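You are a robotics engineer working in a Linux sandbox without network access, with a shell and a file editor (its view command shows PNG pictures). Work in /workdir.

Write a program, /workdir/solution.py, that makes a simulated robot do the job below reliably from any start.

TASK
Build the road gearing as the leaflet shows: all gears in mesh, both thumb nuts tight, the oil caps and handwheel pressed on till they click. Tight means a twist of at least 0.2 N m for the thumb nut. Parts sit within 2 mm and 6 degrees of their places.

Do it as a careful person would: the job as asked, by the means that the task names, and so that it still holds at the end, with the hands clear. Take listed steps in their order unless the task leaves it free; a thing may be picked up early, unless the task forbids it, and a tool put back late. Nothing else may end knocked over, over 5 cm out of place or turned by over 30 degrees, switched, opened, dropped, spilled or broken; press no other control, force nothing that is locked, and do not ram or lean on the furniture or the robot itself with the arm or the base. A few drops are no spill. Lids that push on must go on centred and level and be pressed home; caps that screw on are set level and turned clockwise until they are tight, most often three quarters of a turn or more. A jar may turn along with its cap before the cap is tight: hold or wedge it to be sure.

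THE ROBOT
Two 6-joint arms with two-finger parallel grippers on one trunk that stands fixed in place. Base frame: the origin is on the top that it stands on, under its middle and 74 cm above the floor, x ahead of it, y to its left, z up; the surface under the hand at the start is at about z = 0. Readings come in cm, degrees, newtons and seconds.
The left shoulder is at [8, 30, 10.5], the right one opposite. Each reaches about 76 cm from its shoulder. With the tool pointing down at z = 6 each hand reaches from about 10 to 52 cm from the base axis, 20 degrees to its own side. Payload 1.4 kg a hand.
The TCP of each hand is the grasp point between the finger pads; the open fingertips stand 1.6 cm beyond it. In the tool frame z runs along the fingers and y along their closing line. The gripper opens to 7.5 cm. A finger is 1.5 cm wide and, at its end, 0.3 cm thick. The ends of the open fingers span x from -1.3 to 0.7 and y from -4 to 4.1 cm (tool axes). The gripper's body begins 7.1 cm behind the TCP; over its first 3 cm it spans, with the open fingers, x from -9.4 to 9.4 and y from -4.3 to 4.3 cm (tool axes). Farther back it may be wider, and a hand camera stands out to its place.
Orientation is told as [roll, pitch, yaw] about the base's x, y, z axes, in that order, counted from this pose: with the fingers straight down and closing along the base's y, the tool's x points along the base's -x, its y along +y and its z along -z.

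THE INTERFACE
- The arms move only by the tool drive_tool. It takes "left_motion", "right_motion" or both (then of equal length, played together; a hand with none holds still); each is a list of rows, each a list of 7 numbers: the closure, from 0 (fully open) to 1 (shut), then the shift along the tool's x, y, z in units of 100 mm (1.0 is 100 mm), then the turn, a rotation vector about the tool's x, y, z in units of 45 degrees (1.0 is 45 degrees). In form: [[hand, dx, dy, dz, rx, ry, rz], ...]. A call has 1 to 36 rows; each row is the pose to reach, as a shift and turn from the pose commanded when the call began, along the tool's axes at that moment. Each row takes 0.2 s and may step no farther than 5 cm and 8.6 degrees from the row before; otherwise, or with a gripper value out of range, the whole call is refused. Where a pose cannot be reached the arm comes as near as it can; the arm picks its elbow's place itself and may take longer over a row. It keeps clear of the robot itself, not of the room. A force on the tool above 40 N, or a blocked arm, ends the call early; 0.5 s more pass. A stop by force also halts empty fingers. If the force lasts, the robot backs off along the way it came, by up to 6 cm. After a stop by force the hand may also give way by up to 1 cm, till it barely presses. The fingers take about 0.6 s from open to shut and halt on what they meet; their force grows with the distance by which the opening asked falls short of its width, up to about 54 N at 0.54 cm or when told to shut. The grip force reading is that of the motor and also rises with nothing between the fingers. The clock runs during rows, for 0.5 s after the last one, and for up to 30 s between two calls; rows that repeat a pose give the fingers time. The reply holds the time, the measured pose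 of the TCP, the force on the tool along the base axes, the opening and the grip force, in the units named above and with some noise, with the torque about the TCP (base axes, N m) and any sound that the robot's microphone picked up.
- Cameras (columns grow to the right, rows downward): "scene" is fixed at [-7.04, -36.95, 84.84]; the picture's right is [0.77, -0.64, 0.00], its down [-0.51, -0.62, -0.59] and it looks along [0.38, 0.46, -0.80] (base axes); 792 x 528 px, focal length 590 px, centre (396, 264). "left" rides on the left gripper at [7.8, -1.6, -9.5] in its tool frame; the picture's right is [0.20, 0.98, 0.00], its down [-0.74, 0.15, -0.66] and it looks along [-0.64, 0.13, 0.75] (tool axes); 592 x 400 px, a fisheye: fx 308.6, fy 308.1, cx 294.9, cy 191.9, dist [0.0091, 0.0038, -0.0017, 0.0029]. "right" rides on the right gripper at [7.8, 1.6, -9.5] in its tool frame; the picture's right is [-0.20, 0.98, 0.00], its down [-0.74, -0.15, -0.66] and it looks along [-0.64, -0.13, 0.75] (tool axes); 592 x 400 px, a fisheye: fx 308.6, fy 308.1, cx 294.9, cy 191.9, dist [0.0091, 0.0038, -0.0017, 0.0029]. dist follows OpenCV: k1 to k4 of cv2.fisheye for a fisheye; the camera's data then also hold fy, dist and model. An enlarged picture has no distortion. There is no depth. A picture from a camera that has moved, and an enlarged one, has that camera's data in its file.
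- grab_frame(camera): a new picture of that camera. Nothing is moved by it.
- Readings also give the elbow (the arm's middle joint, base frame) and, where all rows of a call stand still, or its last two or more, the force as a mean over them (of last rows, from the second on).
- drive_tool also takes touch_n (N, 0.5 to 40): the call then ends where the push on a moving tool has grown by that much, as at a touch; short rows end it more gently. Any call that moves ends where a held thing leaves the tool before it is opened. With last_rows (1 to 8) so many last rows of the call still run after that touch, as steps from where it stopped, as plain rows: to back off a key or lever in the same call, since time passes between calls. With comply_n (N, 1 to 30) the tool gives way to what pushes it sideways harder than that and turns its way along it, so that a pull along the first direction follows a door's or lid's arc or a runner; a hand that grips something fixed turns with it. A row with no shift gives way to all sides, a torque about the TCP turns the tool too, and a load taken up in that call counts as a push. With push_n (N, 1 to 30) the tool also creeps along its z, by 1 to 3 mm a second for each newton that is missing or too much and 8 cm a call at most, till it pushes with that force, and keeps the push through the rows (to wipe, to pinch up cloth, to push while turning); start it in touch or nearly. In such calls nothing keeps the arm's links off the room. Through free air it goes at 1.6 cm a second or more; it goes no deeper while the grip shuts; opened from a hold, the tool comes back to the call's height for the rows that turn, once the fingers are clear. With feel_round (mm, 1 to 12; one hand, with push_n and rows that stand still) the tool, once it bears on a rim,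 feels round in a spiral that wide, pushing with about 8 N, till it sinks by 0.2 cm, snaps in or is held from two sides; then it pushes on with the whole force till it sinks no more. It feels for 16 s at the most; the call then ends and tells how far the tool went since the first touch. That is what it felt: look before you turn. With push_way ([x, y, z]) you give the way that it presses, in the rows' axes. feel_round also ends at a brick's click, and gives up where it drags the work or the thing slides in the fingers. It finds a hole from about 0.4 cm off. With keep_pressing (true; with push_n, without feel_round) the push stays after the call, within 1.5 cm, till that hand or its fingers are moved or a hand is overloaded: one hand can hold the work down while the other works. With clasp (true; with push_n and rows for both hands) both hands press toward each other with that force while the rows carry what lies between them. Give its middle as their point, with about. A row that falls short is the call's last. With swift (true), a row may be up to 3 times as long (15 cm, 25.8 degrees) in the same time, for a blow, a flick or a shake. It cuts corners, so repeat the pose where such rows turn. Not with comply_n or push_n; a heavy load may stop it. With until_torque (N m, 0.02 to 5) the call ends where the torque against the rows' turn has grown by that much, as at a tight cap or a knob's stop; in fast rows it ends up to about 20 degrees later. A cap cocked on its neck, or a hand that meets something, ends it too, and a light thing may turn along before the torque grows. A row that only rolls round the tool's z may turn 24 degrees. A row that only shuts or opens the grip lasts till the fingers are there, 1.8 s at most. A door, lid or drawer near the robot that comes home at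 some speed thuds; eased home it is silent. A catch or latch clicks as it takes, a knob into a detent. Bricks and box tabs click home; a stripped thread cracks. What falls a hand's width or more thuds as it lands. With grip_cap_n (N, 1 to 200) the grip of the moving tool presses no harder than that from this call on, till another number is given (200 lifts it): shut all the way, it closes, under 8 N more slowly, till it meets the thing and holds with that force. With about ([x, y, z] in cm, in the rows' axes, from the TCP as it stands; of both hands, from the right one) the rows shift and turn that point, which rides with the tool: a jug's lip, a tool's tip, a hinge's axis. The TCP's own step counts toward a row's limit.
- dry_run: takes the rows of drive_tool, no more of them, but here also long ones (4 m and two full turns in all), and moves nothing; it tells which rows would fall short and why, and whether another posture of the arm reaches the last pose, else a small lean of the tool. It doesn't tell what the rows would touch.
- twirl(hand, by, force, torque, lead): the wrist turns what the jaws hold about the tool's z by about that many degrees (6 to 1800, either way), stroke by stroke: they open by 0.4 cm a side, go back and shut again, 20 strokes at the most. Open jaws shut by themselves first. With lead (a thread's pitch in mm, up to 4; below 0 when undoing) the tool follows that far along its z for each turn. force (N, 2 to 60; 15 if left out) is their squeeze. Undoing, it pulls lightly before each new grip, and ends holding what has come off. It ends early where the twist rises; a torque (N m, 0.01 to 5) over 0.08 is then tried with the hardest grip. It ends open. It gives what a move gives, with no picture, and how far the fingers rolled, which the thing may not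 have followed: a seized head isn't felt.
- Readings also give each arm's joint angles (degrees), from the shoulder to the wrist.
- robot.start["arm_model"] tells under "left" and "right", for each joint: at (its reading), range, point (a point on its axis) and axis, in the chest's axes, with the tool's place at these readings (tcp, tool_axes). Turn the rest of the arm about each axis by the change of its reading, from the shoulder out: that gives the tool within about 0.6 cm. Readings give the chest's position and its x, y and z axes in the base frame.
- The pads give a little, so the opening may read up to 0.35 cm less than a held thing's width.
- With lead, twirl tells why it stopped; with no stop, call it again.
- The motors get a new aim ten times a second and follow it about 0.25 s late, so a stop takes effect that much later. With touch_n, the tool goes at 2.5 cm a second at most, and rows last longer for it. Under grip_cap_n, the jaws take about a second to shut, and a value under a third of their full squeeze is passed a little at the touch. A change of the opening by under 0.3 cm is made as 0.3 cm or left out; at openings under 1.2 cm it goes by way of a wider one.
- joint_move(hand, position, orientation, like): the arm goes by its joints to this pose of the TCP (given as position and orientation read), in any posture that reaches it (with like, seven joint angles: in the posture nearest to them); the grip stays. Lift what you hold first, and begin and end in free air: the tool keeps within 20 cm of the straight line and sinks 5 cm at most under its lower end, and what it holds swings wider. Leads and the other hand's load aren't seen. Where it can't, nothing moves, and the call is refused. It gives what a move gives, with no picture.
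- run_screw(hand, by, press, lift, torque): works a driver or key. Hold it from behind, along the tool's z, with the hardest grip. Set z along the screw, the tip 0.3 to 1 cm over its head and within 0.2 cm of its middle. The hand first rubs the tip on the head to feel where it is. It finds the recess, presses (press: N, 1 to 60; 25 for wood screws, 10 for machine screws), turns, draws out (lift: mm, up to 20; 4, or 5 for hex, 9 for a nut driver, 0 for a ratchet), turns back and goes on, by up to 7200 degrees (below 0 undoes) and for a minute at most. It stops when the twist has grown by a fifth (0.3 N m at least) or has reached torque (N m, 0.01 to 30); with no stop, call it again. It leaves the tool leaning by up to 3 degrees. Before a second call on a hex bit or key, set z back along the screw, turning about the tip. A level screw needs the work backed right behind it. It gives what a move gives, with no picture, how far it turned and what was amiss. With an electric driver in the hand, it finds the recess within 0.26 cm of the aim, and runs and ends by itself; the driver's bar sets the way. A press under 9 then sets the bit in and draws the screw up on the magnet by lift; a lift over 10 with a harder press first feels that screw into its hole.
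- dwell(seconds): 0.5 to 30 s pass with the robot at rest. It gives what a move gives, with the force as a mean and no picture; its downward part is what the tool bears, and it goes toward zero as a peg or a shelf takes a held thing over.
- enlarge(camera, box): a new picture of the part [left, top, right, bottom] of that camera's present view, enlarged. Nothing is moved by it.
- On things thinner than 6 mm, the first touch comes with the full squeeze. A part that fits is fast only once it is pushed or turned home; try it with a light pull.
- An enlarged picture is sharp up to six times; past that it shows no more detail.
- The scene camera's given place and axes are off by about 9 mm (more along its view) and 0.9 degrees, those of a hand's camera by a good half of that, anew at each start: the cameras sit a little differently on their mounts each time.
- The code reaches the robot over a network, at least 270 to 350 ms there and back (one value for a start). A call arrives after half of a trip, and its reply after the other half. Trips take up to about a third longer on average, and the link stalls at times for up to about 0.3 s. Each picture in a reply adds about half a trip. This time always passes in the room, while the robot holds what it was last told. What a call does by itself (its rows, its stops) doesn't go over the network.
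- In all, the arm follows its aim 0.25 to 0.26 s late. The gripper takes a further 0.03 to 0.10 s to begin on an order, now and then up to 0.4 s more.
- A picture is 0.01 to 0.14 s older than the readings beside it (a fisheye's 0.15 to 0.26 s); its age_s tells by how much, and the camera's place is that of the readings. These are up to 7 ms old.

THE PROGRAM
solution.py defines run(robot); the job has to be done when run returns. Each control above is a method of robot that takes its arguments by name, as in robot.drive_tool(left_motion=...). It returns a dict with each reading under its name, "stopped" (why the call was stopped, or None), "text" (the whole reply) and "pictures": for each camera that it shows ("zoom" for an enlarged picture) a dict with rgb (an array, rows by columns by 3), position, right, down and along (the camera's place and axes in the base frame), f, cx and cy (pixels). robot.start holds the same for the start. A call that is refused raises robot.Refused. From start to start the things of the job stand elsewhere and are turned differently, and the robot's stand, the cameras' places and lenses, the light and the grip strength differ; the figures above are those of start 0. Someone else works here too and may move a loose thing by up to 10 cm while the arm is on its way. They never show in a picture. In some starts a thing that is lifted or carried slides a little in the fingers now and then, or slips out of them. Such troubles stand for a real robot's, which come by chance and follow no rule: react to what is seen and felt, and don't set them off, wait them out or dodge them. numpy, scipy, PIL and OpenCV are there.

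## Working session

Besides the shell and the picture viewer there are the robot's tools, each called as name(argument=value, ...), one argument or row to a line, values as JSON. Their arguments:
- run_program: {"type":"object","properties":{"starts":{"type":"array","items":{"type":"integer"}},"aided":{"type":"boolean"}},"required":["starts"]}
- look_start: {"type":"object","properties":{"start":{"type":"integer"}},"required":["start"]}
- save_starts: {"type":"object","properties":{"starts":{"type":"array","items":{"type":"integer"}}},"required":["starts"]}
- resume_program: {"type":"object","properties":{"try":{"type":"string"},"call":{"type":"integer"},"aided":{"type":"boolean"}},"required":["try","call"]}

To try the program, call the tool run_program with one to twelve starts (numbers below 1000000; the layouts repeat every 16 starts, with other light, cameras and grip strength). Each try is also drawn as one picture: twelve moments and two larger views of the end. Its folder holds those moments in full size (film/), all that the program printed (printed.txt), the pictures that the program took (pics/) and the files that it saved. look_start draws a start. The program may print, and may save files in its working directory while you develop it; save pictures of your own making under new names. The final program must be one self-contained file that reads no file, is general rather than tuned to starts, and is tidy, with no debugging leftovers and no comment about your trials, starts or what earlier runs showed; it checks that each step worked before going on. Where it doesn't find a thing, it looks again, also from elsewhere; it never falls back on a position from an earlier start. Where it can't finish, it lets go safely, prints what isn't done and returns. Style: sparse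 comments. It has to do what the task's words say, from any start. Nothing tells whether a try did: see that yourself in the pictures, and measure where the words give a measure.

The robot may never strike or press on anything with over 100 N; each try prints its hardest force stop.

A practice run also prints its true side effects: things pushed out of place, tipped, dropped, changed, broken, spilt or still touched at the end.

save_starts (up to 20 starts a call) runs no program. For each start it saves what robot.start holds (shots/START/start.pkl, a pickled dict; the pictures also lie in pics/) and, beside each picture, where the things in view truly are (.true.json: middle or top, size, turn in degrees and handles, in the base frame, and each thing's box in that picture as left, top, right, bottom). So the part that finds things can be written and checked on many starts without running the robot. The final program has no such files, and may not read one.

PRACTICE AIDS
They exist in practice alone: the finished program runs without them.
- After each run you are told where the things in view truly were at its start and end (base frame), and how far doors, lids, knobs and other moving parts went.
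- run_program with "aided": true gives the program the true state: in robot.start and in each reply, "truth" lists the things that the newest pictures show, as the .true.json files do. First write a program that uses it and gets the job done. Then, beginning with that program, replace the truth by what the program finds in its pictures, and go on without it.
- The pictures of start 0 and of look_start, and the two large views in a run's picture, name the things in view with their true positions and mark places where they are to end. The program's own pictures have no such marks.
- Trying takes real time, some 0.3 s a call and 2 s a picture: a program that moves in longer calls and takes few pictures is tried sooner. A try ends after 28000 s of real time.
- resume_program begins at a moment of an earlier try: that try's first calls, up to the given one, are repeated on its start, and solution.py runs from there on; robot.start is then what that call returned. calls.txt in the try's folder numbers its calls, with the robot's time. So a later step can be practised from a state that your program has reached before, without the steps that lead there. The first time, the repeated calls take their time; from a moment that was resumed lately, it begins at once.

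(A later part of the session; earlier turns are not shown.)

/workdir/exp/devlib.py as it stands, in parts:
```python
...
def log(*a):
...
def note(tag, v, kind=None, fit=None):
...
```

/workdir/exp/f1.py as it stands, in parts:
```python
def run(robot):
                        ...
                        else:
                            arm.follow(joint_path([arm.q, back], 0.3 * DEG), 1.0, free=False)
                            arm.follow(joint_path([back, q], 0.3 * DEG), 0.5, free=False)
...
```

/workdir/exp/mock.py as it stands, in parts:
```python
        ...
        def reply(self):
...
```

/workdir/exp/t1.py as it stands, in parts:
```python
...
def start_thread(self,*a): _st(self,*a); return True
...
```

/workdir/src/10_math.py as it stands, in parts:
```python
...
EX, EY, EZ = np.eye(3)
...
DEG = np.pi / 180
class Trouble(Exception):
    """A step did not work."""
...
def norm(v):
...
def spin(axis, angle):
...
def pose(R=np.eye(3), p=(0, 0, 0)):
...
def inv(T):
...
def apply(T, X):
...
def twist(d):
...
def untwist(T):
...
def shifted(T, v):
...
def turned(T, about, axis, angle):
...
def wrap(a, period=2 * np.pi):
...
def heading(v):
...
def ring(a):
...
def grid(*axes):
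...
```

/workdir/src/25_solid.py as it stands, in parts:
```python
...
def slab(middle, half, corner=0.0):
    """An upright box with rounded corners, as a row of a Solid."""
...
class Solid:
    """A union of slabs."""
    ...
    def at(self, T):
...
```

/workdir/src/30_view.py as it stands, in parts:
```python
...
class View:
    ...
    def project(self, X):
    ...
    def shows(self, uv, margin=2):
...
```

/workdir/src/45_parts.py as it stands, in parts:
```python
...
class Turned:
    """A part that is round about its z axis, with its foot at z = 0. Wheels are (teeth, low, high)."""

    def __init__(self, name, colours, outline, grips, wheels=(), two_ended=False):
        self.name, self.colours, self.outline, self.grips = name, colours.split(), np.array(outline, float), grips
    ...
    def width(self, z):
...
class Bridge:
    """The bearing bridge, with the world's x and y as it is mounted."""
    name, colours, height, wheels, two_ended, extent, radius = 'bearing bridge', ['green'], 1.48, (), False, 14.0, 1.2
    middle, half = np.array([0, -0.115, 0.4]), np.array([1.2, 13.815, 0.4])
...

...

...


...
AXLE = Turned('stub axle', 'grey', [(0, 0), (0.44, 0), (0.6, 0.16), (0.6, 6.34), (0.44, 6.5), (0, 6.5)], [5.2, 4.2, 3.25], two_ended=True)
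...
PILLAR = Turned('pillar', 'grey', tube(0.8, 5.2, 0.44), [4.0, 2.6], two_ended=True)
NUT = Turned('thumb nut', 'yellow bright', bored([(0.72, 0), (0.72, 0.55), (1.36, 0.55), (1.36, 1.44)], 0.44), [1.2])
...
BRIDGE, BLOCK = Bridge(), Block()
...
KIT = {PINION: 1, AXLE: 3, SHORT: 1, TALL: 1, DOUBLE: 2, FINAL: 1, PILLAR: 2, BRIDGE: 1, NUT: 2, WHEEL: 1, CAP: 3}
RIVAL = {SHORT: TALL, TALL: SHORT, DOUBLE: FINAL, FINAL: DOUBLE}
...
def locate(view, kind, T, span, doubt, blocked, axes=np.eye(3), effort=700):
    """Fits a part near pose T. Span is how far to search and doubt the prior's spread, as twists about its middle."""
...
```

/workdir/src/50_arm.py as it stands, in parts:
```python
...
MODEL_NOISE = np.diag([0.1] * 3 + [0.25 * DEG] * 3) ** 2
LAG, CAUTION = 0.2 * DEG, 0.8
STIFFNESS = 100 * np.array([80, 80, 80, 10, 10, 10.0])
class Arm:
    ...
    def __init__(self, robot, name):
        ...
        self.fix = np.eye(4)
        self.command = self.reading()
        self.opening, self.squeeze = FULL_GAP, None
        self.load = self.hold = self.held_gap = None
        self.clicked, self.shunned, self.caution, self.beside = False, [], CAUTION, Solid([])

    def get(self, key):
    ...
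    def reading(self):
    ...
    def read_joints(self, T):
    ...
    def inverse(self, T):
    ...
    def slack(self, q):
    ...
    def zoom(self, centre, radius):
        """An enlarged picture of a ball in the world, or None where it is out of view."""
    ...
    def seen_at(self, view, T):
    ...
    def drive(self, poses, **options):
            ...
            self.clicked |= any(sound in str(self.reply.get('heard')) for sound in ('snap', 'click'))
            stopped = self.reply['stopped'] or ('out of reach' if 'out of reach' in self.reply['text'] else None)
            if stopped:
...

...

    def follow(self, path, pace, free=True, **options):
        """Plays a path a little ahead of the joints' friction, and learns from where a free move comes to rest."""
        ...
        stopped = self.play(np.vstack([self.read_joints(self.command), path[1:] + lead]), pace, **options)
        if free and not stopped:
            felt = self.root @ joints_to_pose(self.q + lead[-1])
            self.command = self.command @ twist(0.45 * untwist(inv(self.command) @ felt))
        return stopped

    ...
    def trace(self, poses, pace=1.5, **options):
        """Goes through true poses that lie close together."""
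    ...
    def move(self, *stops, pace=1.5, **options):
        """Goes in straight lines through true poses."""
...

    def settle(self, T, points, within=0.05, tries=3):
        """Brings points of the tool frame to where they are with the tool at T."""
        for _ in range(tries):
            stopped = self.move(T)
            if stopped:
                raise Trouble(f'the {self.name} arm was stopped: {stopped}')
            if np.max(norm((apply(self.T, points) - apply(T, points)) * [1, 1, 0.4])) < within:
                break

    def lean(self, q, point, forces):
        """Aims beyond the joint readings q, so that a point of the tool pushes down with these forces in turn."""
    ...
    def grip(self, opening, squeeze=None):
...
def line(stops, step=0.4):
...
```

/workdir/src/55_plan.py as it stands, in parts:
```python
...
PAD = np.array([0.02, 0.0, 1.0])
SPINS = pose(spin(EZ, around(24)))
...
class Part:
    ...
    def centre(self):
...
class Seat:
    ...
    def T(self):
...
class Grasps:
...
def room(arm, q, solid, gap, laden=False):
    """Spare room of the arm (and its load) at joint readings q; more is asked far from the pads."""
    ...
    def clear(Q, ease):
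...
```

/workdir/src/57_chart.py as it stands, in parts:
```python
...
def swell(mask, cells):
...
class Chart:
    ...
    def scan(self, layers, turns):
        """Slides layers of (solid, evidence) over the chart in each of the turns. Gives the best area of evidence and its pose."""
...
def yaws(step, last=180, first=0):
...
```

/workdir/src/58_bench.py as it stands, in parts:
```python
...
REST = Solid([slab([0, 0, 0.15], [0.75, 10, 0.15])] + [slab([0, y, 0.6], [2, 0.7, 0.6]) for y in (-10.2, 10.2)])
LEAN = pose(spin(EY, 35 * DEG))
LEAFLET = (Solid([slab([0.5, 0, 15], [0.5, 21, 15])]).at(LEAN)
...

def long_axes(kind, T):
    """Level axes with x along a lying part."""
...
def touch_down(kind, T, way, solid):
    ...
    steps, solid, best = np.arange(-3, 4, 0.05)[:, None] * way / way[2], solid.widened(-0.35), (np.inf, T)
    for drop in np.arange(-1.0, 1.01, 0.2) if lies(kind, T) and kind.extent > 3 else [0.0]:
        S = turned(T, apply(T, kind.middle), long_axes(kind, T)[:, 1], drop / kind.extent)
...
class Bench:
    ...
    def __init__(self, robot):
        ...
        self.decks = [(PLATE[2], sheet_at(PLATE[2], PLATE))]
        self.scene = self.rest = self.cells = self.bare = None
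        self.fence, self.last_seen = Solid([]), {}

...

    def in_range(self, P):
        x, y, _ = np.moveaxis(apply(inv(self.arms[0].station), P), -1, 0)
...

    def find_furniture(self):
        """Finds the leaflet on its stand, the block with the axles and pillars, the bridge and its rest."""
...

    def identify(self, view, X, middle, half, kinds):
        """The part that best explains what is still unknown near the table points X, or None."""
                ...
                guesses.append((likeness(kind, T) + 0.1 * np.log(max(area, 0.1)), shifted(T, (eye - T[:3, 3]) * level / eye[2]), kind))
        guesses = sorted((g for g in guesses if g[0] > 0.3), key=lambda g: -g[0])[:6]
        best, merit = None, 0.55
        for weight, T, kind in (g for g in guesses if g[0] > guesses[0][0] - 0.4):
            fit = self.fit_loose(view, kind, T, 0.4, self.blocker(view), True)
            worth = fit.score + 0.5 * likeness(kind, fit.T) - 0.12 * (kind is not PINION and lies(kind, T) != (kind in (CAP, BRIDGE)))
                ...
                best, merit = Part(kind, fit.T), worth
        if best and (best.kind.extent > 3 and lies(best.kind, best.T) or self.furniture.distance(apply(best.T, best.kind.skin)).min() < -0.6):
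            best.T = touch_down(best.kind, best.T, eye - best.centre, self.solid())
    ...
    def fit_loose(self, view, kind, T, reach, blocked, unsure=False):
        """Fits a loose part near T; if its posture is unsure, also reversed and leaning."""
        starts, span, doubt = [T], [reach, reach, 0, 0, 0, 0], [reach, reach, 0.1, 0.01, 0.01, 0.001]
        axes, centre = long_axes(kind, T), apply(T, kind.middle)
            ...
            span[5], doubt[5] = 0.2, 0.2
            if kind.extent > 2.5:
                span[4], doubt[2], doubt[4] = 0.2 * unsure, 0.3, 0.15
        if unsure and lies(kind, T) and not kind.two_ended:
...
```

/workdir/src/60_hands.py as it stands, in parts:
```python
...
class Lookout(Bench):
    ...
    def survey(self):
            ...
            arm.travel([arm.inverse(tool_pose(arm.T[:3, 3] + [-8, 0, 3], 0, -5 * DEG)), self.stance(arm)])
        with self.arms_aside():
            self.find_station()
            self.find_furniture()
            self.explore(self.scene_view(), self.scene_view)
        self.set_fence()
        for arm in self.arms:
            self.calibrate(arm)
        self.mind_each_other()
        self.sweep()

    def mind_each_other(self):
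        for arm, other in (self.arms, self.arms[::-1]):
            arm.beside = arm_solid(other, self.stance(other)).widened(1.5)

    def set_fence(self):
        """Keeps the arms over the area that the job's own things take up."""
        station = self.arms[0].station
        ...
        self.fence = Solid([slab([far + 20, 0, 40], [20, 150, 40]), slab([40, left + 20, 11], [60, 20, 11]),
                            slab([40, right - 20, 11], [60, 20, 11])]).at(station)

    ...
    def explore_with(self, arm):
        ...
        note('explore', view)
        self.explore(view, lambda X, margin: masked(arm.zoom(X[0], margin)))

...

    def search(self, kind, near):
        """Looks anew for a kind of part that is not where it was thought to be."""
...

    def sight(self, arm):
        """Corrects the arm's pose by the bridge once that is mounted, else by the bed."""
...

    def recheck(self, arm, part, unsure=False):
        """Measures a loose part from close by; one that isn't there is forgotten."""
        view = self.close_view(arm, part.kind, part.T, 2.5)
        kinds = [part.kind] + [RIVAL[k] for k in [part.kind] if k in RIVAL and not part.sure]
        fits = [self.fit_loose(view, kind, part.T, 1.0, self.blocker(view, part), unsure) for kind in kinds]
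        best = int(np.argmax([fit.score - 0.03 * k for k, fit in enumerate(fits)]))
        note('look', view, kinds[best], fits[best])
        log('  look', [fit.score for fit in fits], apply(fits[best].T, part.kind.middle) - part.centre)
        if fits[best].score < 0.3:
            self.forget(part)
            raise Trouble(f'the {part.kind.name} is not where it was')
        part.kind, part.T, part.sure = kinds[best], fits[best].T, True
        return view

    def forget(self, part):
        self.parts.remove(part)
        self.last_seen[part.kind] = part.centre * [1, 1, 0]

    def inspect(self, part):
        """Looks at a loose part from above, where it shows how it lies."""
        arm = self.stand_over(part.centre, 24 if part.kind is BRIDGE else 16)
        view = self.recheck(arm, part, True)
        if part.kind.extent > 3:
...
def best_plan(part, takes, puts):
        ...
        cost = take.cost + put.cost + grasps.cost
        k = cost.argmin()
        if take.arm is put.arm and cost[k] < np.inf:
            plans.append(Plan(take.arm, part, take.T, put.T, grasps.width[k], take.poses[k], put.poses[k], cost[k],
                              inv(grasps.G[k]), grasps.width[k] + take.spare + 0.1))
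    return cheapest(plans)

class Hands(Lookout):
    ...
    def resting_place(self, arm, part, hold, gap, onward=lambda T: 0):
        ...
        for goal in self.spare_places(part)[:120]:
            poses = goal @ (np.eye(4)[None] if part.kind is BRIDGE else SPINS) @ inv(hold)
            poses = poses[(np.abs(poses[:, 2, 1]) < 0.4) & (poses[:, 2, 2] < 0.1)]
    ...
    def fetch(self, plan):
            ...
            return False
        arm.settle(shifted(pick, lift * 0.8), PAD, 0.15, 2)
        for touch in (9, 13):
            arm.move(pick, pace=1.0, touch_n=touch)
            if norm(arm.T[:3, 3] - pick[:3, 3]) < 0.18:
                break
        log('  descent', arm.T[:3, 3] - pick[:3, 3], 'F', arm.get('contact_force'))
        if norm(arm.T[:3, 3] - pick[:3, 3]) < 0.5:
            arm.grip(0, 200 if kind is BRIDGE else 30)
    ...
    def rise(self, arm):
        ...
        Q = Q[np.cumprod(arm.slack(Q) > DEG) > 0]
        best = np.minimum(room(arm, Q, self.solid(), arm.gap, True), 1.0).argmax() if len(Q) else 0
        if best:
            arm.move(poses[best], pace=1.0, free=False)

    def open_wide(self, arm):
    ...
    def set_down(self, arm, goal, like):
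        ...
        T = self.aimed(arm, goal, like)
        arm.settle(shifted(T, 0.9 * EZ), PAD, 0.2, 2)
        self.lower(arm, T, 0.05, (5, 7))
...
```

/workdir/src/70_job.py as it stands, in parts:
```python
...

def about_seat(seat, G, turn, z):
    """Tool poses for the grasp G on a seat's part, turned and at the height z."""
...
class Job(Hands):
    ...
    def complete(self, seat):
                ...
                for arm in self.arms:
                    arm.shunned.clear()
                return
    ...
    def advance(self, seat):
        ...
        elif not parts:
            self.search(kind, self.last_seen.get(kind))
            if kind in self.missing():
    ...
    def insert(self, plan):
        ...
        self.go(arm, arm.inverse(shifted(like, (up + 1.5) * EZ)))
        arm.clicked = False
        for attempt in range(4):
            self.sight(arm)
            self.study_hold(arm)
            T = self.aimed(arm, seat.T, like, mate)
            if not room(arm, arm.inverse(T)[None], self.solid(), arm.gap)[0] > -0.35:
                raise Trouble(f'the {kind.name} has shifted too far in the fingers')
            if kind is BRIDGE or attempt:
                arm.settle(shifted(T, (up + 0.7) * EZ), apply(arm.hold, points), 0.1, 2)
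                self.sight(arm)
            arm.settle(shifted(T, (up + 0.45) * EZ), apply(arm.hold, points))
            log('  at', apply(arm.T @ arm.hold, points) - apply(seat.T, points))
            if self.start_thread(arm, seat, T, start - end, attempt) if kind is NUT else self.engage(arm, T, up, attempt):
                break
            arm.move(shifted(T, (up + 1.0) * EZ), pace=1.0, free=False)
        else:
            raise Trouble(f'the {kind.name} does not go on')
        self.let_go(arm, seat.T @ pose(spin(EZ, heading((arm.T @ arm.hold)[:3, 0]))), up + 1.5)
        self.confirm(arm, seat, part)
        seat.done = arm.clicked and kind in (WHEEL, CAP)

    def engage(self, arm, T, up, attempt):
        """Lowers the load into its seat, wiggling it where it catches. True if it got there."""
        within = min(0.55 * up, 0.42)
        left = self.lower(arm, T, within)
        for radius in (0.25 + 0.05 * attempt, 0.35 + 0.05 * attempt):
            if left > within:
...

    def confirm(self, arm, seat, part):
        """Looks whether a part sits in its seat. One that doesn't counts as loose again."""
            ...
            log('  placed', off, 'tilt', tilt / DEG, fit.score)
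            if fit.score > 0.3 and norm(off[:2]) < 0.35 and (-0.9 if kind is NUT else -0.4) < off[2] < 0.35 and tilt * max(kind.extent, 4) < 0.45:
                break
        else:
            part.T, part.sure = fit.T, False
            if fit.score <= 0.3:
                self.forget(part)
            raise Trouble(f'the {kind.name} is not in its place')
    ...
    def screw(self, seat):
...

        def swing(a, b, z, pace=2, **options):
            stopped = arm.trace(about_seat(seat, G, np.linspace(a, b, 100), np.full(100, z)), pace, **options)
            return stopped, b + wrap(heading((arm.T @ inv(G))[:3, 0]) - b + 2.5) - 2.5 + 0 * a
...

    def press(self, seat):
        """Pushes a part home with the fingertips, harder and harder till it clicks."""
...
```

```bash
cd /workdir
python3 - <<'EOF'
import re
def sub(path, a, b, n=1):
    s = open(path).read(); assert s.count(a) >= 1, (path, a); 
    if n == 1: assert s.count(a) == 1, (path, a, s.count(a))
    open(path, 'w').write(s.replace(a, b))
A, P, B, H, J, K = ('src/%s.py' % n for n in ('50_arm', '55_plan', '58_bench', '60_hands', '70_job', '45_parts'))
sub(A, "def follow(self, path, pace, free=True, **options):", "def follow(self, path, pace, learn=0.45, **options):")
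sub(A, "        if free and not stopped:", "        if learn and not stopped:")
sub(A, "twist(0.45 * untwist(inv(self.command) @ felt))", "twist(learn * untwist(inv(self.command) @ felt))")
for f in (H, J): sub(f, "free=False", "learn=0", 0)
sub(A, """                self.command = self.reading()
            if self.load""", """                self.command = self.reading()
            if stopped == UNREACHED:
                self.caution = min(self.caution + 0.4, 2.0)
            if self.load""")
sub(A, "('out of reach' if 'out of reach' in self.reply['text'] else None)", "(UNREACHED if UNREACHED in self.reply['text'] else None)")
sub(A, "LAG, CAUTION = 0.2 * DEG, 0.8", "LAG, CAUTION, UNREACHED = 0.2 * DEG, 0.8, 'out of reach'")
sub(A, '''    def settle(self, T, points, within=0.05, tries=3):
        """Brings points of the tool frame to where they are with the tool at T."""
        for _ in range(tries):
            stopped = self.move(T)
            if stopped:
                raise Trouble(f'the {self.name} arm was stopped: {stopped}')
            if np.max(norm((apply(self.T, points) - apply(T, points)) * [1, 1, 0.4])) < within:
                break
''', '''    def lift(self, by):
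        """Goes straight up, as far as the joints allow."""
        poses = shifted(self.T, np.linspace(0, by, 24)[:, None] * EZ)
        poses = poses[np.cumprod(self.slack(self.inverse(poses @ inv(self.fix))) > 0) > 0]
        if len(poses) > 1:
            self.trace(poses, 1.0, learn=0)

    def sink(self, T, pace, **options):
        """Goes plumb down to T, without righting what it is off to the side."""
        return self.trace(line([shifted(T, max((self.T - T)[2, 3], 0.1) * EZ), T]), pace, **options)

    def approach(self, T, points, within=0.06, tries=3):
        """Comes down on T till points of the tool are where they belong, with the joints lagging as they will farther down."""
        for _ in range(tries):
            stopped = self.move(shifted(T, 0.6 * EZ), learn=0) or self.sink(T, 0.5, learn=0.75)
            if stopped:
                self.shunned.append(self.inverse(T))
                raise Trouble(f'the {self.name} arm was stopped: {stopped}')
            if np.max(norm((apply(self.T, points) - apply(T, points)) * [1, 1, 0.3])) < within:
                break
''')
sub(A, '''    def lean(self, q, point, forces):''', '''    def lean(self, q, point, forces):''')

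# hands
sub(H, """        arm.settle(shifted(pick, lift * 0.8), PAD, 0.15, 2)
        for touch in (9, 13):
            arm.move(pick, pace=1.0, touch_n=touch)
            if norm(arm.T[:3, 3] - pick[:3, 3]) < 0.18:
                break
        log('  descent', arm.T[:3, 3] - pick[:3, 3], 'F', arm.get('contact_force'))
""", """        arm.approach(shifted(pick, lift - 0.7 * EZ), PAD, 0.12, 2)
        for touch in (9, 13):
            stopped = arm.sink(pick, 1.0, touch_n=touch)
            if norm(arm.T[:3, 3] - pick[:3, 3]) < 0.18:
                break
        log('  descent', arm.T[:3, 3] - pick[:3, 3], 'F', arm.get('contact_force'))
        if stopped == UNREACHED and norm(arm.T[:3, 3] - pick[:3, 3]) > 0.3:
            arm.shunned.append(arm.inverse(pick))
            raise Trouble(f'the {kind.name} is out of reach')
""")
sub(H, """            arm.move(shifted(arm.T, lift), learn=0)
            self.forget(part)""", """            arm.lift(lift[2])
            self.forget(part)""")
sub(H, """        arm.move(shifted(pick, lift), learn=0)
        return True""", """        arm.lift(lift[2])
        return True""")
sub(H, "arm.move(shifted(T, -(0.25 + 0.3 * k) * EZ), pace=0.5, touch_n=touch, learn=0, rest=2)", "arm.sink(shifted(T, -(0.25 + 0.3 * k) * EZ), 0.35, touch_n=touch, learn=0, rest=2)")
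sub(H, """        best = np.minimum(room(arm, Q, self.solid(), arm.gap, True), 1.0).argmax() if len(Q) else 0
        if best:
            arm.move(poses[best], pace=1.0, learn=0)
""", """        best = np.minimum(room(arm, Q, self.solid(), arm.gap, True), 1.0).argmax() if len(Q) else 0
        if best:
            arm.lift(0.5 * best)
""")
sub(H, "        arm.move(shifted(arm.T, hover_lift(part.kind, T, arm.T, lift) * EZ), pace=1.0, learn=0)", "        arm.lift(hover_lift(part.kind, T, arm.T, lift))")
sub(H, "arm.settle(shifted(T, 0.9 * EZ), PAD, 0.2, 2)", "arm.approach(shifted(T, 0.9 * EZ), PAD, 0.2, 2)")
sub(H, """            poses = goal @ (np.eye(4)[None] if part.kind is BRIDGE else SPINS) @ inv(hold)""", """            poses = goal @ (np.eye(4)[None] if part.kind is BRIDGE else yaws(5, 360)) @ inv(hold)""")
sub(H, """            k = cost.argmin()
            if cost[k] < np.inf:
                goal, place = self.resting_place(arm, part, holds[k], widths[k], onward)
                plans += [] if goal is None else [Plan(arm, part, T, goal, widths[k], poses[k], place, cost[k], holds[k], openings[k])]
""", """            for k in (k for k in np.argsort(cost)[:3] if cost[k] < np.inf):
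                goal, place = self.resting_place(arm, part, holds[k], widths[k], onward)
                if goal is not None:
                    plans.append(Plan(arm, part, T, goal, widths[k], poses[k], place, cost[k], holds[k], openings[k]))
                    break
""")
EOF
grep -n "settle" src/*.py
```

```text
src/70_job.py:103:                arm.settle(shifted(T, (up + 0.7) * EZ), apply(arm.hold, points), 0.1, 2)
src/70_job.py:105:            arm.settle(shifted(T, (up + 0.45) * EZ), apply(arm.hold, points))
src/70_job.py:260:        arm.settle(shifted(T, 0.5 * EZ), FINGERTIP)
```

```bash
cd /workdir && cat > /tmp/ed.py <<'EOF'
def sub(path, a, b, n=1):
    s = open(path).read(); assert s.count(a) >= 1, (path, a)
    if n == 1: assert s.count(a) == 1, (path, a, s.count(a))
    open(path, 'w').write(s.replace(a, b))
def between(path, a, b, new):
    s = open(path).read(); assert s.count(a) == 1, (path, a, s.count(a)); i = s.index(a); j = s.index(b, i + 1) if b else len(s)
    open(path, 'w').write(s[:i] + new + s[j:])
A, P, B, H, J, K, V, C, S, D = ('/workdir/src/%s.py' % n for n in ('50_arm', '55_plan', '58_bench', '60_hands', '70_job', '45_parts', '30_view', '57_chart', '25_solid', '40_bed'))
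EOF
cp /tmp/ed.py exp/ed.py
./py - <<'EOF'
from ed import *
between(J, "        arm.clicked = False\n        for attempt in range(4):", "        self.let_go(arm, seat.T @ pose(spin(EZ, heading(", '''        arm.clicked = False
        for attempt in range(8 if slanted(like) else 4):
            self.sight(arm)
            self.study_hold(arm)
            T = self.aimed(arm, seat.T, like, mate)
            if not room(arm, arm.inverse(T)[None], self.solid(), arm.gap)[0] > -0.35:
                raise Trouble(f'the {kind.name} has shifted too far in the fingers')
            if slanted(like) and attempt > 1:
                T = shifted(T, 0.17 * ring(2.4 * attempt))
            if kind is BRIDGE:
                arm.approach(shifted(T, (up + 0.5) * EZ), apply(arm.hold, points), tries=1)
                self.sight(arm)
            arm.approach(shifted(T, (up + 0.3) * EZ), apply(arm.hold, points))
            log('  at', apply(arm.T @ arm.hold, points) - apply(seat.T, points))
            if self.start_thread(arm, seat, T, start - end, attempt) if kind is NUT else self.engage(arm, T, up, attempt):
                break
            arm.move(shifted(T, (up + 0.9) * EZ), pace=1.0, learn=0)
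        else:
            raise Trouble(f'the {kind.name} does not go on')
''')
between(J, "        within = min(0.55 * up, 0.42)", "        for radius in", '''        within = min(0.4 * up, 0.42)
        if slanted(T) and self.peck(arm, shifted(T, up * EZ)) < 0.33:
            return False
        left = self.lower(arm, T, within)
''')
sub(J, '''    def confirm(self, arm, seat, part):''', '''    def peck(self, arm, T):
        """Pushes the load plumb down at T, where a slanted hand would else slide off. Gives how deep it sank."""
        arm.sink(shifted(T, -0.2 * EZ), 0.25, learn=0)
        log('  touch', ((arm.T - T) @ arm.hold)[:3, 3], arm.get('contact_force'))
        arm.lean(arm.read_joints(arm.command), arm.hold[:3, 3], np.minimum(np.arange(1, 9) * 0.4, 2.4))
        log('  peck', ((arm.T - T) @ arm.hold)[:3, 3], arm.get('contact_force'))
        return ((T - arm.T) @ arm.hold)[2, 3]

    def confirm(self, arm, seat, part):''')
sub(J, "if fit.score > 0.3 and norm(off[:2])", "if fit.score > kind.likely and norm(off[:2])")
sub(J, """            part.T, part.sure = fit.T, False
            if fit.score <= 0.3:
""", """            if fit.score <= kind.likely and kind.extent < 2:
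                fit = locate(view, kind, part.T, [0.6, 0.6, 0.8, 0.45, 0.45, 0], [0.4, 0.4, 0.6, 0.3, 0.3, 0.003], blocked, effort=5000)
                note('cocked', view, kind, fit)
            part.T, part.sure = fit.T, False
            if fit.score <= kind.likely:
""")
sub(J, '''def about_seat(''', '''def slanted(T):
    return T[2, 2] > -np.cos(32 * DEG)


def about_seat(''')
sub(J, "arm.settle(shifted(T, 0.5 * EZ), FINGERTIP)\n        arm.move(shifted(T, -0.2 * EZ), pace=0.3, learn=0, rest=2)", "arm.approach(shifted(T, 0.5 * EZ), FINGERTIP, 0.08)\n        arm.sink(shifted(T, -0.2 * EZ), 0.3, learn=0, rest=2)")
sub(J, "                    arm.shunned.clear()", "                    arm.shunned, arm.caution = [], CAUTION")
between(J, "\n        def swing(a, b, z, pace=2, **options):", "    def press(self, seat):", '''        z, middle, tight = part.T[2, 3], (start + end) / 2, False

        def swing(to, pace=2, sunk=0.0, **options):
            """Turns the tool about the stud. Gives why it stopped, if it did, and the turn that it has then."""
            def turn():
                return middle + wrap(heading((arm.T @ inv(G))[:3, 0]) - middle)
            return arm.trace(about_seat(seat, G, np.linspace(turn(), to, 100), np.full(100, z - sunk)), pace, **options), turn()
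        arm.move(about_seat(seat, G, middle, z), pace=1.0, touch_n=8)
        for _ in range(int(12 * 2 * np.pi / (start - end))):
            swing(start)
            arm.grip(0, 30)
            if abs(arm.gap - NUT.width(1)) > 0.4:
                break
            stopped, turn = swing(end, sunk=0.15, learn=0, until_torque=0.15, rest=2)
            z = max(z - THREAD_LEAD * (start - turn) / (2 * np.pi), 8.6)
            log('  stroke', (start - turn) / DEG, z, (arm.T @ inv(G))[:3, 3] - [0, seat.y, 0], 'F', arm.get('contact_force'), 'M', arm.get('moment'))
            arm.grip(3.7)
            if stopped:
                swing(middle + 15 * DEG)
                tight = self.tighten(arm, about_seat(seat, G, middle + 15 * DEG, z), seat)
            if tight:
                break
        arm.grip(3.7)
        arm.lift(3.0)
        part.T = pose(p=[0, seat.y, z])
        self.confirm(arm, seat, part)
        seat.done = tight and part.T[2, 3] < 8.85

    def tighten(self, arm, T, seat):
        """Twists a nut with the hardest grip from the tool pose T on. True if it takes the torque of a tight one."""
        def swing(a, b, **options):
            arm.trace(turned(T, seat.y * EY, EZ, -np.linspace(a, b, 30) * DEG), 0.3, learn=0, **options)
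        arm.grip(0, 200)
        peak = 0.0
        for turn in range(4, 36, 4):
            swing(turn - 4, turn, rest=3)
            peak = max(peak, arm.get('moment')[2])
            log('  tighten', arm.get('moment'), arm.get('finger_force'))
            if peak > TIGHT + 0.07:
                break
        swing(turn, turn - 2)
        arm.grip(3.7)
        return peak > TIGHT

''')
sub(K, '''Wheels are (teeth, low, high)."""
''', '''Wheels are (teeth, low, high)."""
    likely = 0.38
''')
sub(K, "    name, colours, height, wheels, two_ended, extent, radius = 'bearing bridge', ['green'], 1.48, (), False, 14.0, 1.2", "    name, colours, wheels, two_ended = 'bearing bridge', ['green'], (), False\n    height, extent, radius, likely = 1.48, 14.0, 1.2, 0.33")

# looking
between(H, "    def recheck(self, arm, part, unsure=False):", "    def forget(", '''    def recheck(self, arm, part, unsure=False):
        """Measures a loose part from close by; one that isn't there is forgotten."""
        view = self.close_view(arm, part.kind, part.T, 2.5)
        kinds = [part.kind] + [RIVAL[k] for k in [part.kind] if k in RIVAL and not part.sure]
        fits = [self.fit_loose(view, kind, part.T, (1.0, 0.35), self.blocker(view, part), unsure) for kind in kinds]
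        best = int(np.argmax([fit.score - 0.03 * k for k, fit in enumerate(fits)]))
        kind, T = kinds[best], fits[best].T
        note('look', view, kind, fits[best])
        log('  look', [fit.score for fit in fits], apply(T, kind.middle) - part.centre)
        if fits[best].score < (0.3 if self.was_refuted(kind, T) else kind.likely):
            self.refuted.append(Part(part.kind, part.T))
            self.forget(part)
            raise Trouble(f'the {kind.name} is not where it was')
        if not is_long(kind, T):
            # The part rests at a known height, so it is the hand that is too high or low.
            slip = (apply(part.T, kind.middle * (not lies(kind, T))) - apply(T, kind.middle * (not lies(kind, T)))) * EZ
            T = shifted(T, slip)
            arm.seen_at(view, shifted(view.T, slip))
        part.kind, part.T, part.sure = kind, T, True
        return view

''')
between(H, "    def search(self, kind, near):", "    def sight(self, arm):", '''    def look_round(self):
        """Explores the whole table anew with the scene camera."""
        for arm in self.arms:
            self.park(arm)
        self.bare = None
        with self.arms_aside():
            self.explore(self.scene_view(), self.scene_view)

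    def search(self, kind):
        """Looks for a kind of part that is not where it was thought to be, first round that place."""
        near = self.last_seen.get(kind)
        if near is not None:
            with contextlib.suppress(Trouble):
                self.explore_with(self.stand_over(near, 24))
        if kind in self.missing():
            self.look_round()
            self.sweep([kind], near)

''')
sub(J, "self.search(kind, self.last_seen.get(kind))", "self.search(kind)")
between(H, "        with self.arms_aside():\n            self.find_station()", "    def mind_each_other(self):", '''        with self.arms_aside():
            self.find_station()
            self.find_leaflet()
            self.explore(self.scene_view(), self.scene_view)
        self.set_fence(8.5 * (self.block is None))
        for arm in self.arms:
            self.calibrate(arm)
        self.mind_each_other()
        if self.block is None:
            self.sweep([AXLE], self.last_seen.get(BLOCK))
            self.look_round()
        self.sweep()
        self.set_fence()

''')
sub(H, '''    def set_fence(self):
        """Keeps the arms over the area that the job's own things take up."""''', '''    def set_fence(self, height=0.0):
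        """Keeps the arms over the area that the job's own things take up, and above that height."""''')
sub(H, "slab([40, right - 20, 11], [60, 20, 11])]).at(station)", "slab([40, right - 20, 11], [60, 20, 11]), slab([40, 0, height - 5], [40, 60, 5])]).at(station)")
sub(H, "lambda X, margin: masked(arm.zoom(X[0], margin)))", "lambda X, margin: masked(arm.zoom(X.mean(0), norm(X - X.mean(0)).max() + margin)))")

sub(B, "        self.scene = self.rest = self.cells = self.bare = None\n        self.fence, self.last_seen = Solid([]), {}", "        self.scene = self.block = self.rest = self.cells = self.bare = None\n        self.fence, self.last_seen, self.refuted = Solid([]), {}, []")
sub(B, '''def long_axes(kind, T):''', '''def is_long(kind, T):
    """Whether a lying part is long enough to rest on other things with one end."""
    return kind.extent > 3 and lies(kind, T)


def long_axes(kind, T):''')
sub(B, "if lies(kind, T) and kind.extent > 3 else [0.0]", "if is_long(kind, T) else [0.0]")
sub(B, "if best and (best.kind.extent > 3 and lies(best.kind, best.T) or", "if best and (is_long(best.kind, best.T) or")
sub(B, '''    def in_range(self, P):''', '''    def was_refuted(self, kind, T):
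        return any(p.kind is kind and lies(kind, p.T) == lies(kind, T) and norm(p.centre - apply(T, kind.middle)) < 1.5 for p in self.refuted)

    def in_range(self, P):''')
between(B, "    def find_furniture(self):", "    def identify(", '''    def find_leaflet(self):
        view, ahead = self.scene_view(), heading(self.arms[0].station[:3, 0]) / DEG
        chart = self.chart(view, apply(self.arms[0].station, [45, 0, 0]), 45, 0.4)
        paper = chart.shows['grey'] - chart.shows['bare']
        area, T = chart.scan([(Solid([slab([0, 0, 1], [0, 21, 1])]).at(LEAN), paper), (Solid([slab([-0.8, 0, 0], [0.8, 21, 0])]), -paper)],
                             yaws(2, ahead + 31, ahead - 30))
        if area > 45:
            self.furniture, self.marks = self.furniture + LEAFLET.at(T), self.marks + LEAFLET.at(T)

    def find_block(self, view, enlarged):
        """Finds the block with the axles and pillars, if most of it shows."""
        chart = self.chart(view, 2 * EZ, 64, 0.4)
        area, T = chart.scan([(sheet_at(2, BLOCK.half), (chart.shows['wood'] - 0.5 * chart.shows['bare']) * chart.open)], yaws(4))
        if area < 40:
            return
        self.last_seen[BLOCK] = T[:3, 3]
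        close = enlarged(apply(T, grid([-12.5, 12.5], [-6, 6], [0, 7])), 2.5)
        if close is None:
            return
        fit = max((locate(close, BLOCK, T @ turn, [2, 2, 0, 0, 0, 0.08], [1.5, 1.5, 0.01, 0.001, 0.001, 0.1], self.blocker(close), effort=1500)
                   for turn in yaws(180, 360)), key=lambda f: f.score)
        shown = close.shows(close.project(apply(fit.T, grid(np.linspace(-12, 12, 13), np.linspace(-6, 6, 7), [2])))).mean()
        log('block', area, fit.T[:2, 3], heading(fit.T[:3, 0]) / DEG, fit.score, 'shown', shown)
        note('block', close, None, fit)
        if shown > 0.75 and fit.score > 0.3:
            self.block = fit.T
            self.furniture, self.marks = self.furniture + BLOCK.solid.at(fit.T), self.marks + BLOCK.marks.at(fit.T)
            self.decks.append((2.0, sheet_at(2, BLOCK.half).at(fit.T)))
            self.parts += [Part(kind, pose(p=p)) for kind, feet in ((AXLE, BLOCK.axles), (PILLAR, BLOCK.pillars)) for p in apply(fit.T, feet)]

    def find_rest(self, view, enlarged):
        """Finds the bridge and, near it, the wooden rest on which it comes."""
        self.find_parts(view, enlarged, [BRIDGE])
        for bridge in (p for p in self.parts if p.kind is BRIDGE):
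            chart = self.chart(enlarged(bridge.centre[None], 22) or view, bridge.centre * [1, 1, 0], 22, 0.15)
            area, T = chart.scan([(REST, (chart.shows['wood'] - chart.shows['bare']) * chart.open)], yaws(3))
            self.rest = T if area > 12 else pose(long_axes(BRIDGE, bridge.T) @ spin(EZ, np.pi / 2), bridge.centre * [1, 1, 0])
            self.furniture += REST.at(self.rest)
            bridge.T = touch_down(BRIDGE, bridge.T, view.T[:3, 3] - bridge.centre, self.solid(bridge))
            log('rest', area, T[:2, 3], heading(T[:3, 0]) / DEG)

    def explore(self, view, enlarged):
        """Identifies what a view shows beside the known things; enlarged(points, margin) gives closer pictures."""
        if self.block is None:
            self.find_block(view, enlarged)
        if self.block is not None and self.rest is None:
            self.find_rest(view, enlarged)
        self.find_parts(view, enlarged, () if self.block is None else KIT)

    def find_parts(self, view, enlarged, kinds):
        chart = self.chart(view)
        self.cells, bare = chart.P, swell(chart.open & (chart.shows['bare'] > 0.3), 1) & chart.open
        self.bare = bare if self.bare is None else self.bare | bare
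        odd = chart.seen & (sum(chart.shows[c] for c in {c for kind in kinds for c in kind.colours}) > 0.5)
        count, labels = cv2.connectedComponents(np.uint8(swell(swell(odd, -1), 2)))
        blobs = [chart.P[(labels == k) & odd] for k in range(1, count)]
        for X in sorted((X for X in blobs if 0.8 < len(X) * chart.step ** 2 < 150), key=lambda X: norm(X.mean(0)))[:25]:
            if not set(kinds) & set(self.missing()):
                break
            middle = (X.min(0) + X.max(0)) / 2
            half = max(norm(X - middle).max() + 3, 7)
            close = enlarged(middle[None], half)
            for _ in range(0 if close is None else 4):
                part = self.identify(close, X, middle, half, kinds)
                if part is None:
                    break
                self.parts.append(part)

''')
sub(B, "        guesses = sorted((g for g in guesses if g[0] > 0.3), key=lambda g: -g[0])[:6]", "        guesses = sorted((g for g in guesses if g[0] > 0.3 and (view.arm or not self.was_refuted(g[2], g[1]))), key=lambda g: -g[0])[:6]")
sub(B, "fit = self.fit_loose(view, kind, T, 0.4, self.blocker(view), True)", "fit = self.fit_loose(view, kind, T, (0.4, 0.1), self.blocker(view), True)")
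sub(B, '''        """Fits a loose part near T; if its posture is unsure, also reversed and leaning."""
        starts, span, doubt = [T], [reach, reach, 0, 0, 0, 0], [reach, reach, 0.1, 0.01, 0.01, 0.001]''', '''        """Fits a loose part within reach (level, plumb) of T; if its posture is unsure, also reversed and leaning."""
        level, plumb = reach
        starts, span, doubt = [T], [level, level, 0, 0, 0, 0], [level, level, plumb, 0.01, 0.01, 0.001]''')
sub(B, "            if kind.extent > 2.5:\n                span[4], doubt[2], doubt[4] = 0.2 * unsure, 0.3, 0.15", "            if is_long(kind, T):\n                span[4], doubt[2], doubt[4] = 0.2 * unsure, 0.3, 0.15")
EOF
cat exp/s7.py; cat exp/scn.py | head -40
```

```text
from s3 import *
import sys
V = '-v' in sys.argv
if not V:
    import dev
    _l = dev.log
    dev.log = lambda *a: None if a[0].startswith(' ') else _l(*a)
ims = []; fails = []
import dev
W = [float(x) for a in sys.argv if a.startswith('-w') for x in a[2:].split(',')]; gs = []; gl = []
def nt(tag, chart, best, guesses):
    if tag == 'guess':
        v, kind, fit = chart, best, guesses; c = apply(fit.T, kind.middle)
        if any(norm(c[:2] - w) < 2.5 for w in np.reshape(W, (-1, 2))):
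            im = overlay(v, [apply(fit.T, outline_of(kind, v)(fit.T).X)]); u = v.project(c).astype(int); r = int(v.scale(c) * max(2.2, kind.extent + .5))
            gs.append(cv2.resize(im[max(u[1] - r, 0):u[1] + r, max(u[0] - r, 0):u[0] + r], (230, 230))); gl.append(f'{kind.name[:9]} {fit.score:.2f}'); sheet(gs[-24:], 6, 'c', None, gl[-24:])
        return
    if best is None and guesses or '-all' in sys.argv and best:
        col = dict(red=(255, 0, 0), green=(0, 255, 0), yellow=(255, 255, 0), grey=(120, 160, 255), bright=(120, 120, 120), bare=(50, 50, 50))
        im = sum(chart.shows[k][..., None] * np.array(c) for k, c in col.items()).clip(0, 255); im[~chart.seen] = (60, 0, 60)
        fails.append(np.hstack([cv2.resize(x.astype(np.uint8), (175, 175)) for x in (chart.rgb, im)])); labels.append(f'{s} {chart.middle[:2].round()}')
dev.note = nt; labels = []
for s in [int(a) for a in sys.argv[1:] if a[0] != '-'] or STARTS:
    R = Scene(s); t0 = time.time(); b = Bench(R); parts, y0 = truth_parts(R); print('== start', s)
    for a, q in zip(b.arms, R.Q):
        T = a.root @ joints_to_pose(q); a.reply = dict(a.reply, **{a.name + '_position': T[:3, 3], a.name + '_orientation': Rotation.from_matrix(T[:3, :3] @ DOWN).as_euler('xyz', degrees=True)})
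    b.find_station(); b.find_furniture(); v = b.scene_view(); b.explore(v, b.scene_view)
    left = list(parts); bad = []; errs = []
    for p in b.parts:
        m = min(parts, key=lambda kT: norm(apply(kT[1], kT[0].middle) - p.centre)); d = p.centre - apply(m[1], m[0].middle)
        if norm(d) > 1.5: bad += [f'EXTRA {p.kind.name} {p.centre.round(1)}'] * (p.kind not in (WHEEL, CAP) or sum(x.kind is p.kind for x in b.parts) > KIT[p.kind]); continue
        left = [x for x in left if x is not m]; errs.append(norm(d))
        if m[0] is not p.kind: bad.append(f'WRONG {p.kind.name} for {m[0].name}')
        elif norm(d) > 0.5 or p.kind is BRIDGE or (p.kind is PINION and lies(p.kind, p.T)): bad.append(f'{p.kind.name} off {d.round(2)} z-axis {p.T[:3, 2].round(2)}')
    print('  err', np.round([np.median(errs), max(errs)], 2), bad, 'not found', [(k.name, apply(T, k.middle).round(0)) for k, T in left], 'missing', [k.name for k in b.missing()], 'zooms', R.calls, 's', round(time.time() - t0))
    im = v.img.astype(np.uint8).copy()
    for so, col in ((b.furniture, (0, 255, 255)), (b.things(), (255, 0, 255))): cv2.drawContours(im, cv2.findContours(v.cover(so), cv2.RETR_LIST, cv2.CHAIN_APPROX_NONE)[0], -1, col, 1)
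    ims.append(im)
if fails: sheet(fails[:24], 4, 'b', None, labels)
pickle.dump(ims, open('/tmp/ims.pkl', 'wb')); sheet(ims[:4], 2, 'a', (700, 467))
import pickle, cv2, numpy as np
from lay import things
STARTS=(0,1,2,3,4,5,6,7,10,11,14,15)
def un(p): return dict(p,rgb=cv2.imdecode(p['rgb'],1))
class Scene:
    def __init__(self,s):
        D=pickle.load(open(f'/workdir/runs/016_start{s}/scene.pkl','rb')); d=D['views'][0]; self.Q=d['Q']
        self.start=dict(D['start'],pictures={c:un(p) for c,p in D['first'].items()}); self.whole=un(d['whole'])
        self.big=cv2.resize(self.whole['rgb'],None,fx=6,fy=6,interpolation=cv2.INTER_CUBIC)
        for (l,t,r,b),p in d['tiles']: self.big[6*t:6*b,6*l:6*r]=un(p)['rgb']
        T={}
        for t in things(s)+d['reply']['truth']+D['start']['truth']: T[t['name'],round(t['centre'][0]),round(t['centre'][1])]=t
        self.truth=list(T.values()); self.calls=0
    def grab_frame(self,camera): return dict(pictures={'scene':self.whole})
    def enlarge(self,camera,box):
        l,t,r,b=box; k=min(792/(r-l),528/(b-t),99); w=self.whole; self.calls+=1
        im=cv2.resize(self.big[6*t:6*b,6*l:6*r],(round(k*(r-l)),round(k*(b-t))),interpolation=cv2.INTER_AREA if k<6 else cv2.INTER_CUBIC)
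        return dict(pictures={'zoom':dict(w,rgb=im,f=w['f']*k,cx=(w['cx']-l)*k,cy=(w['cy']-t)*k)})
```

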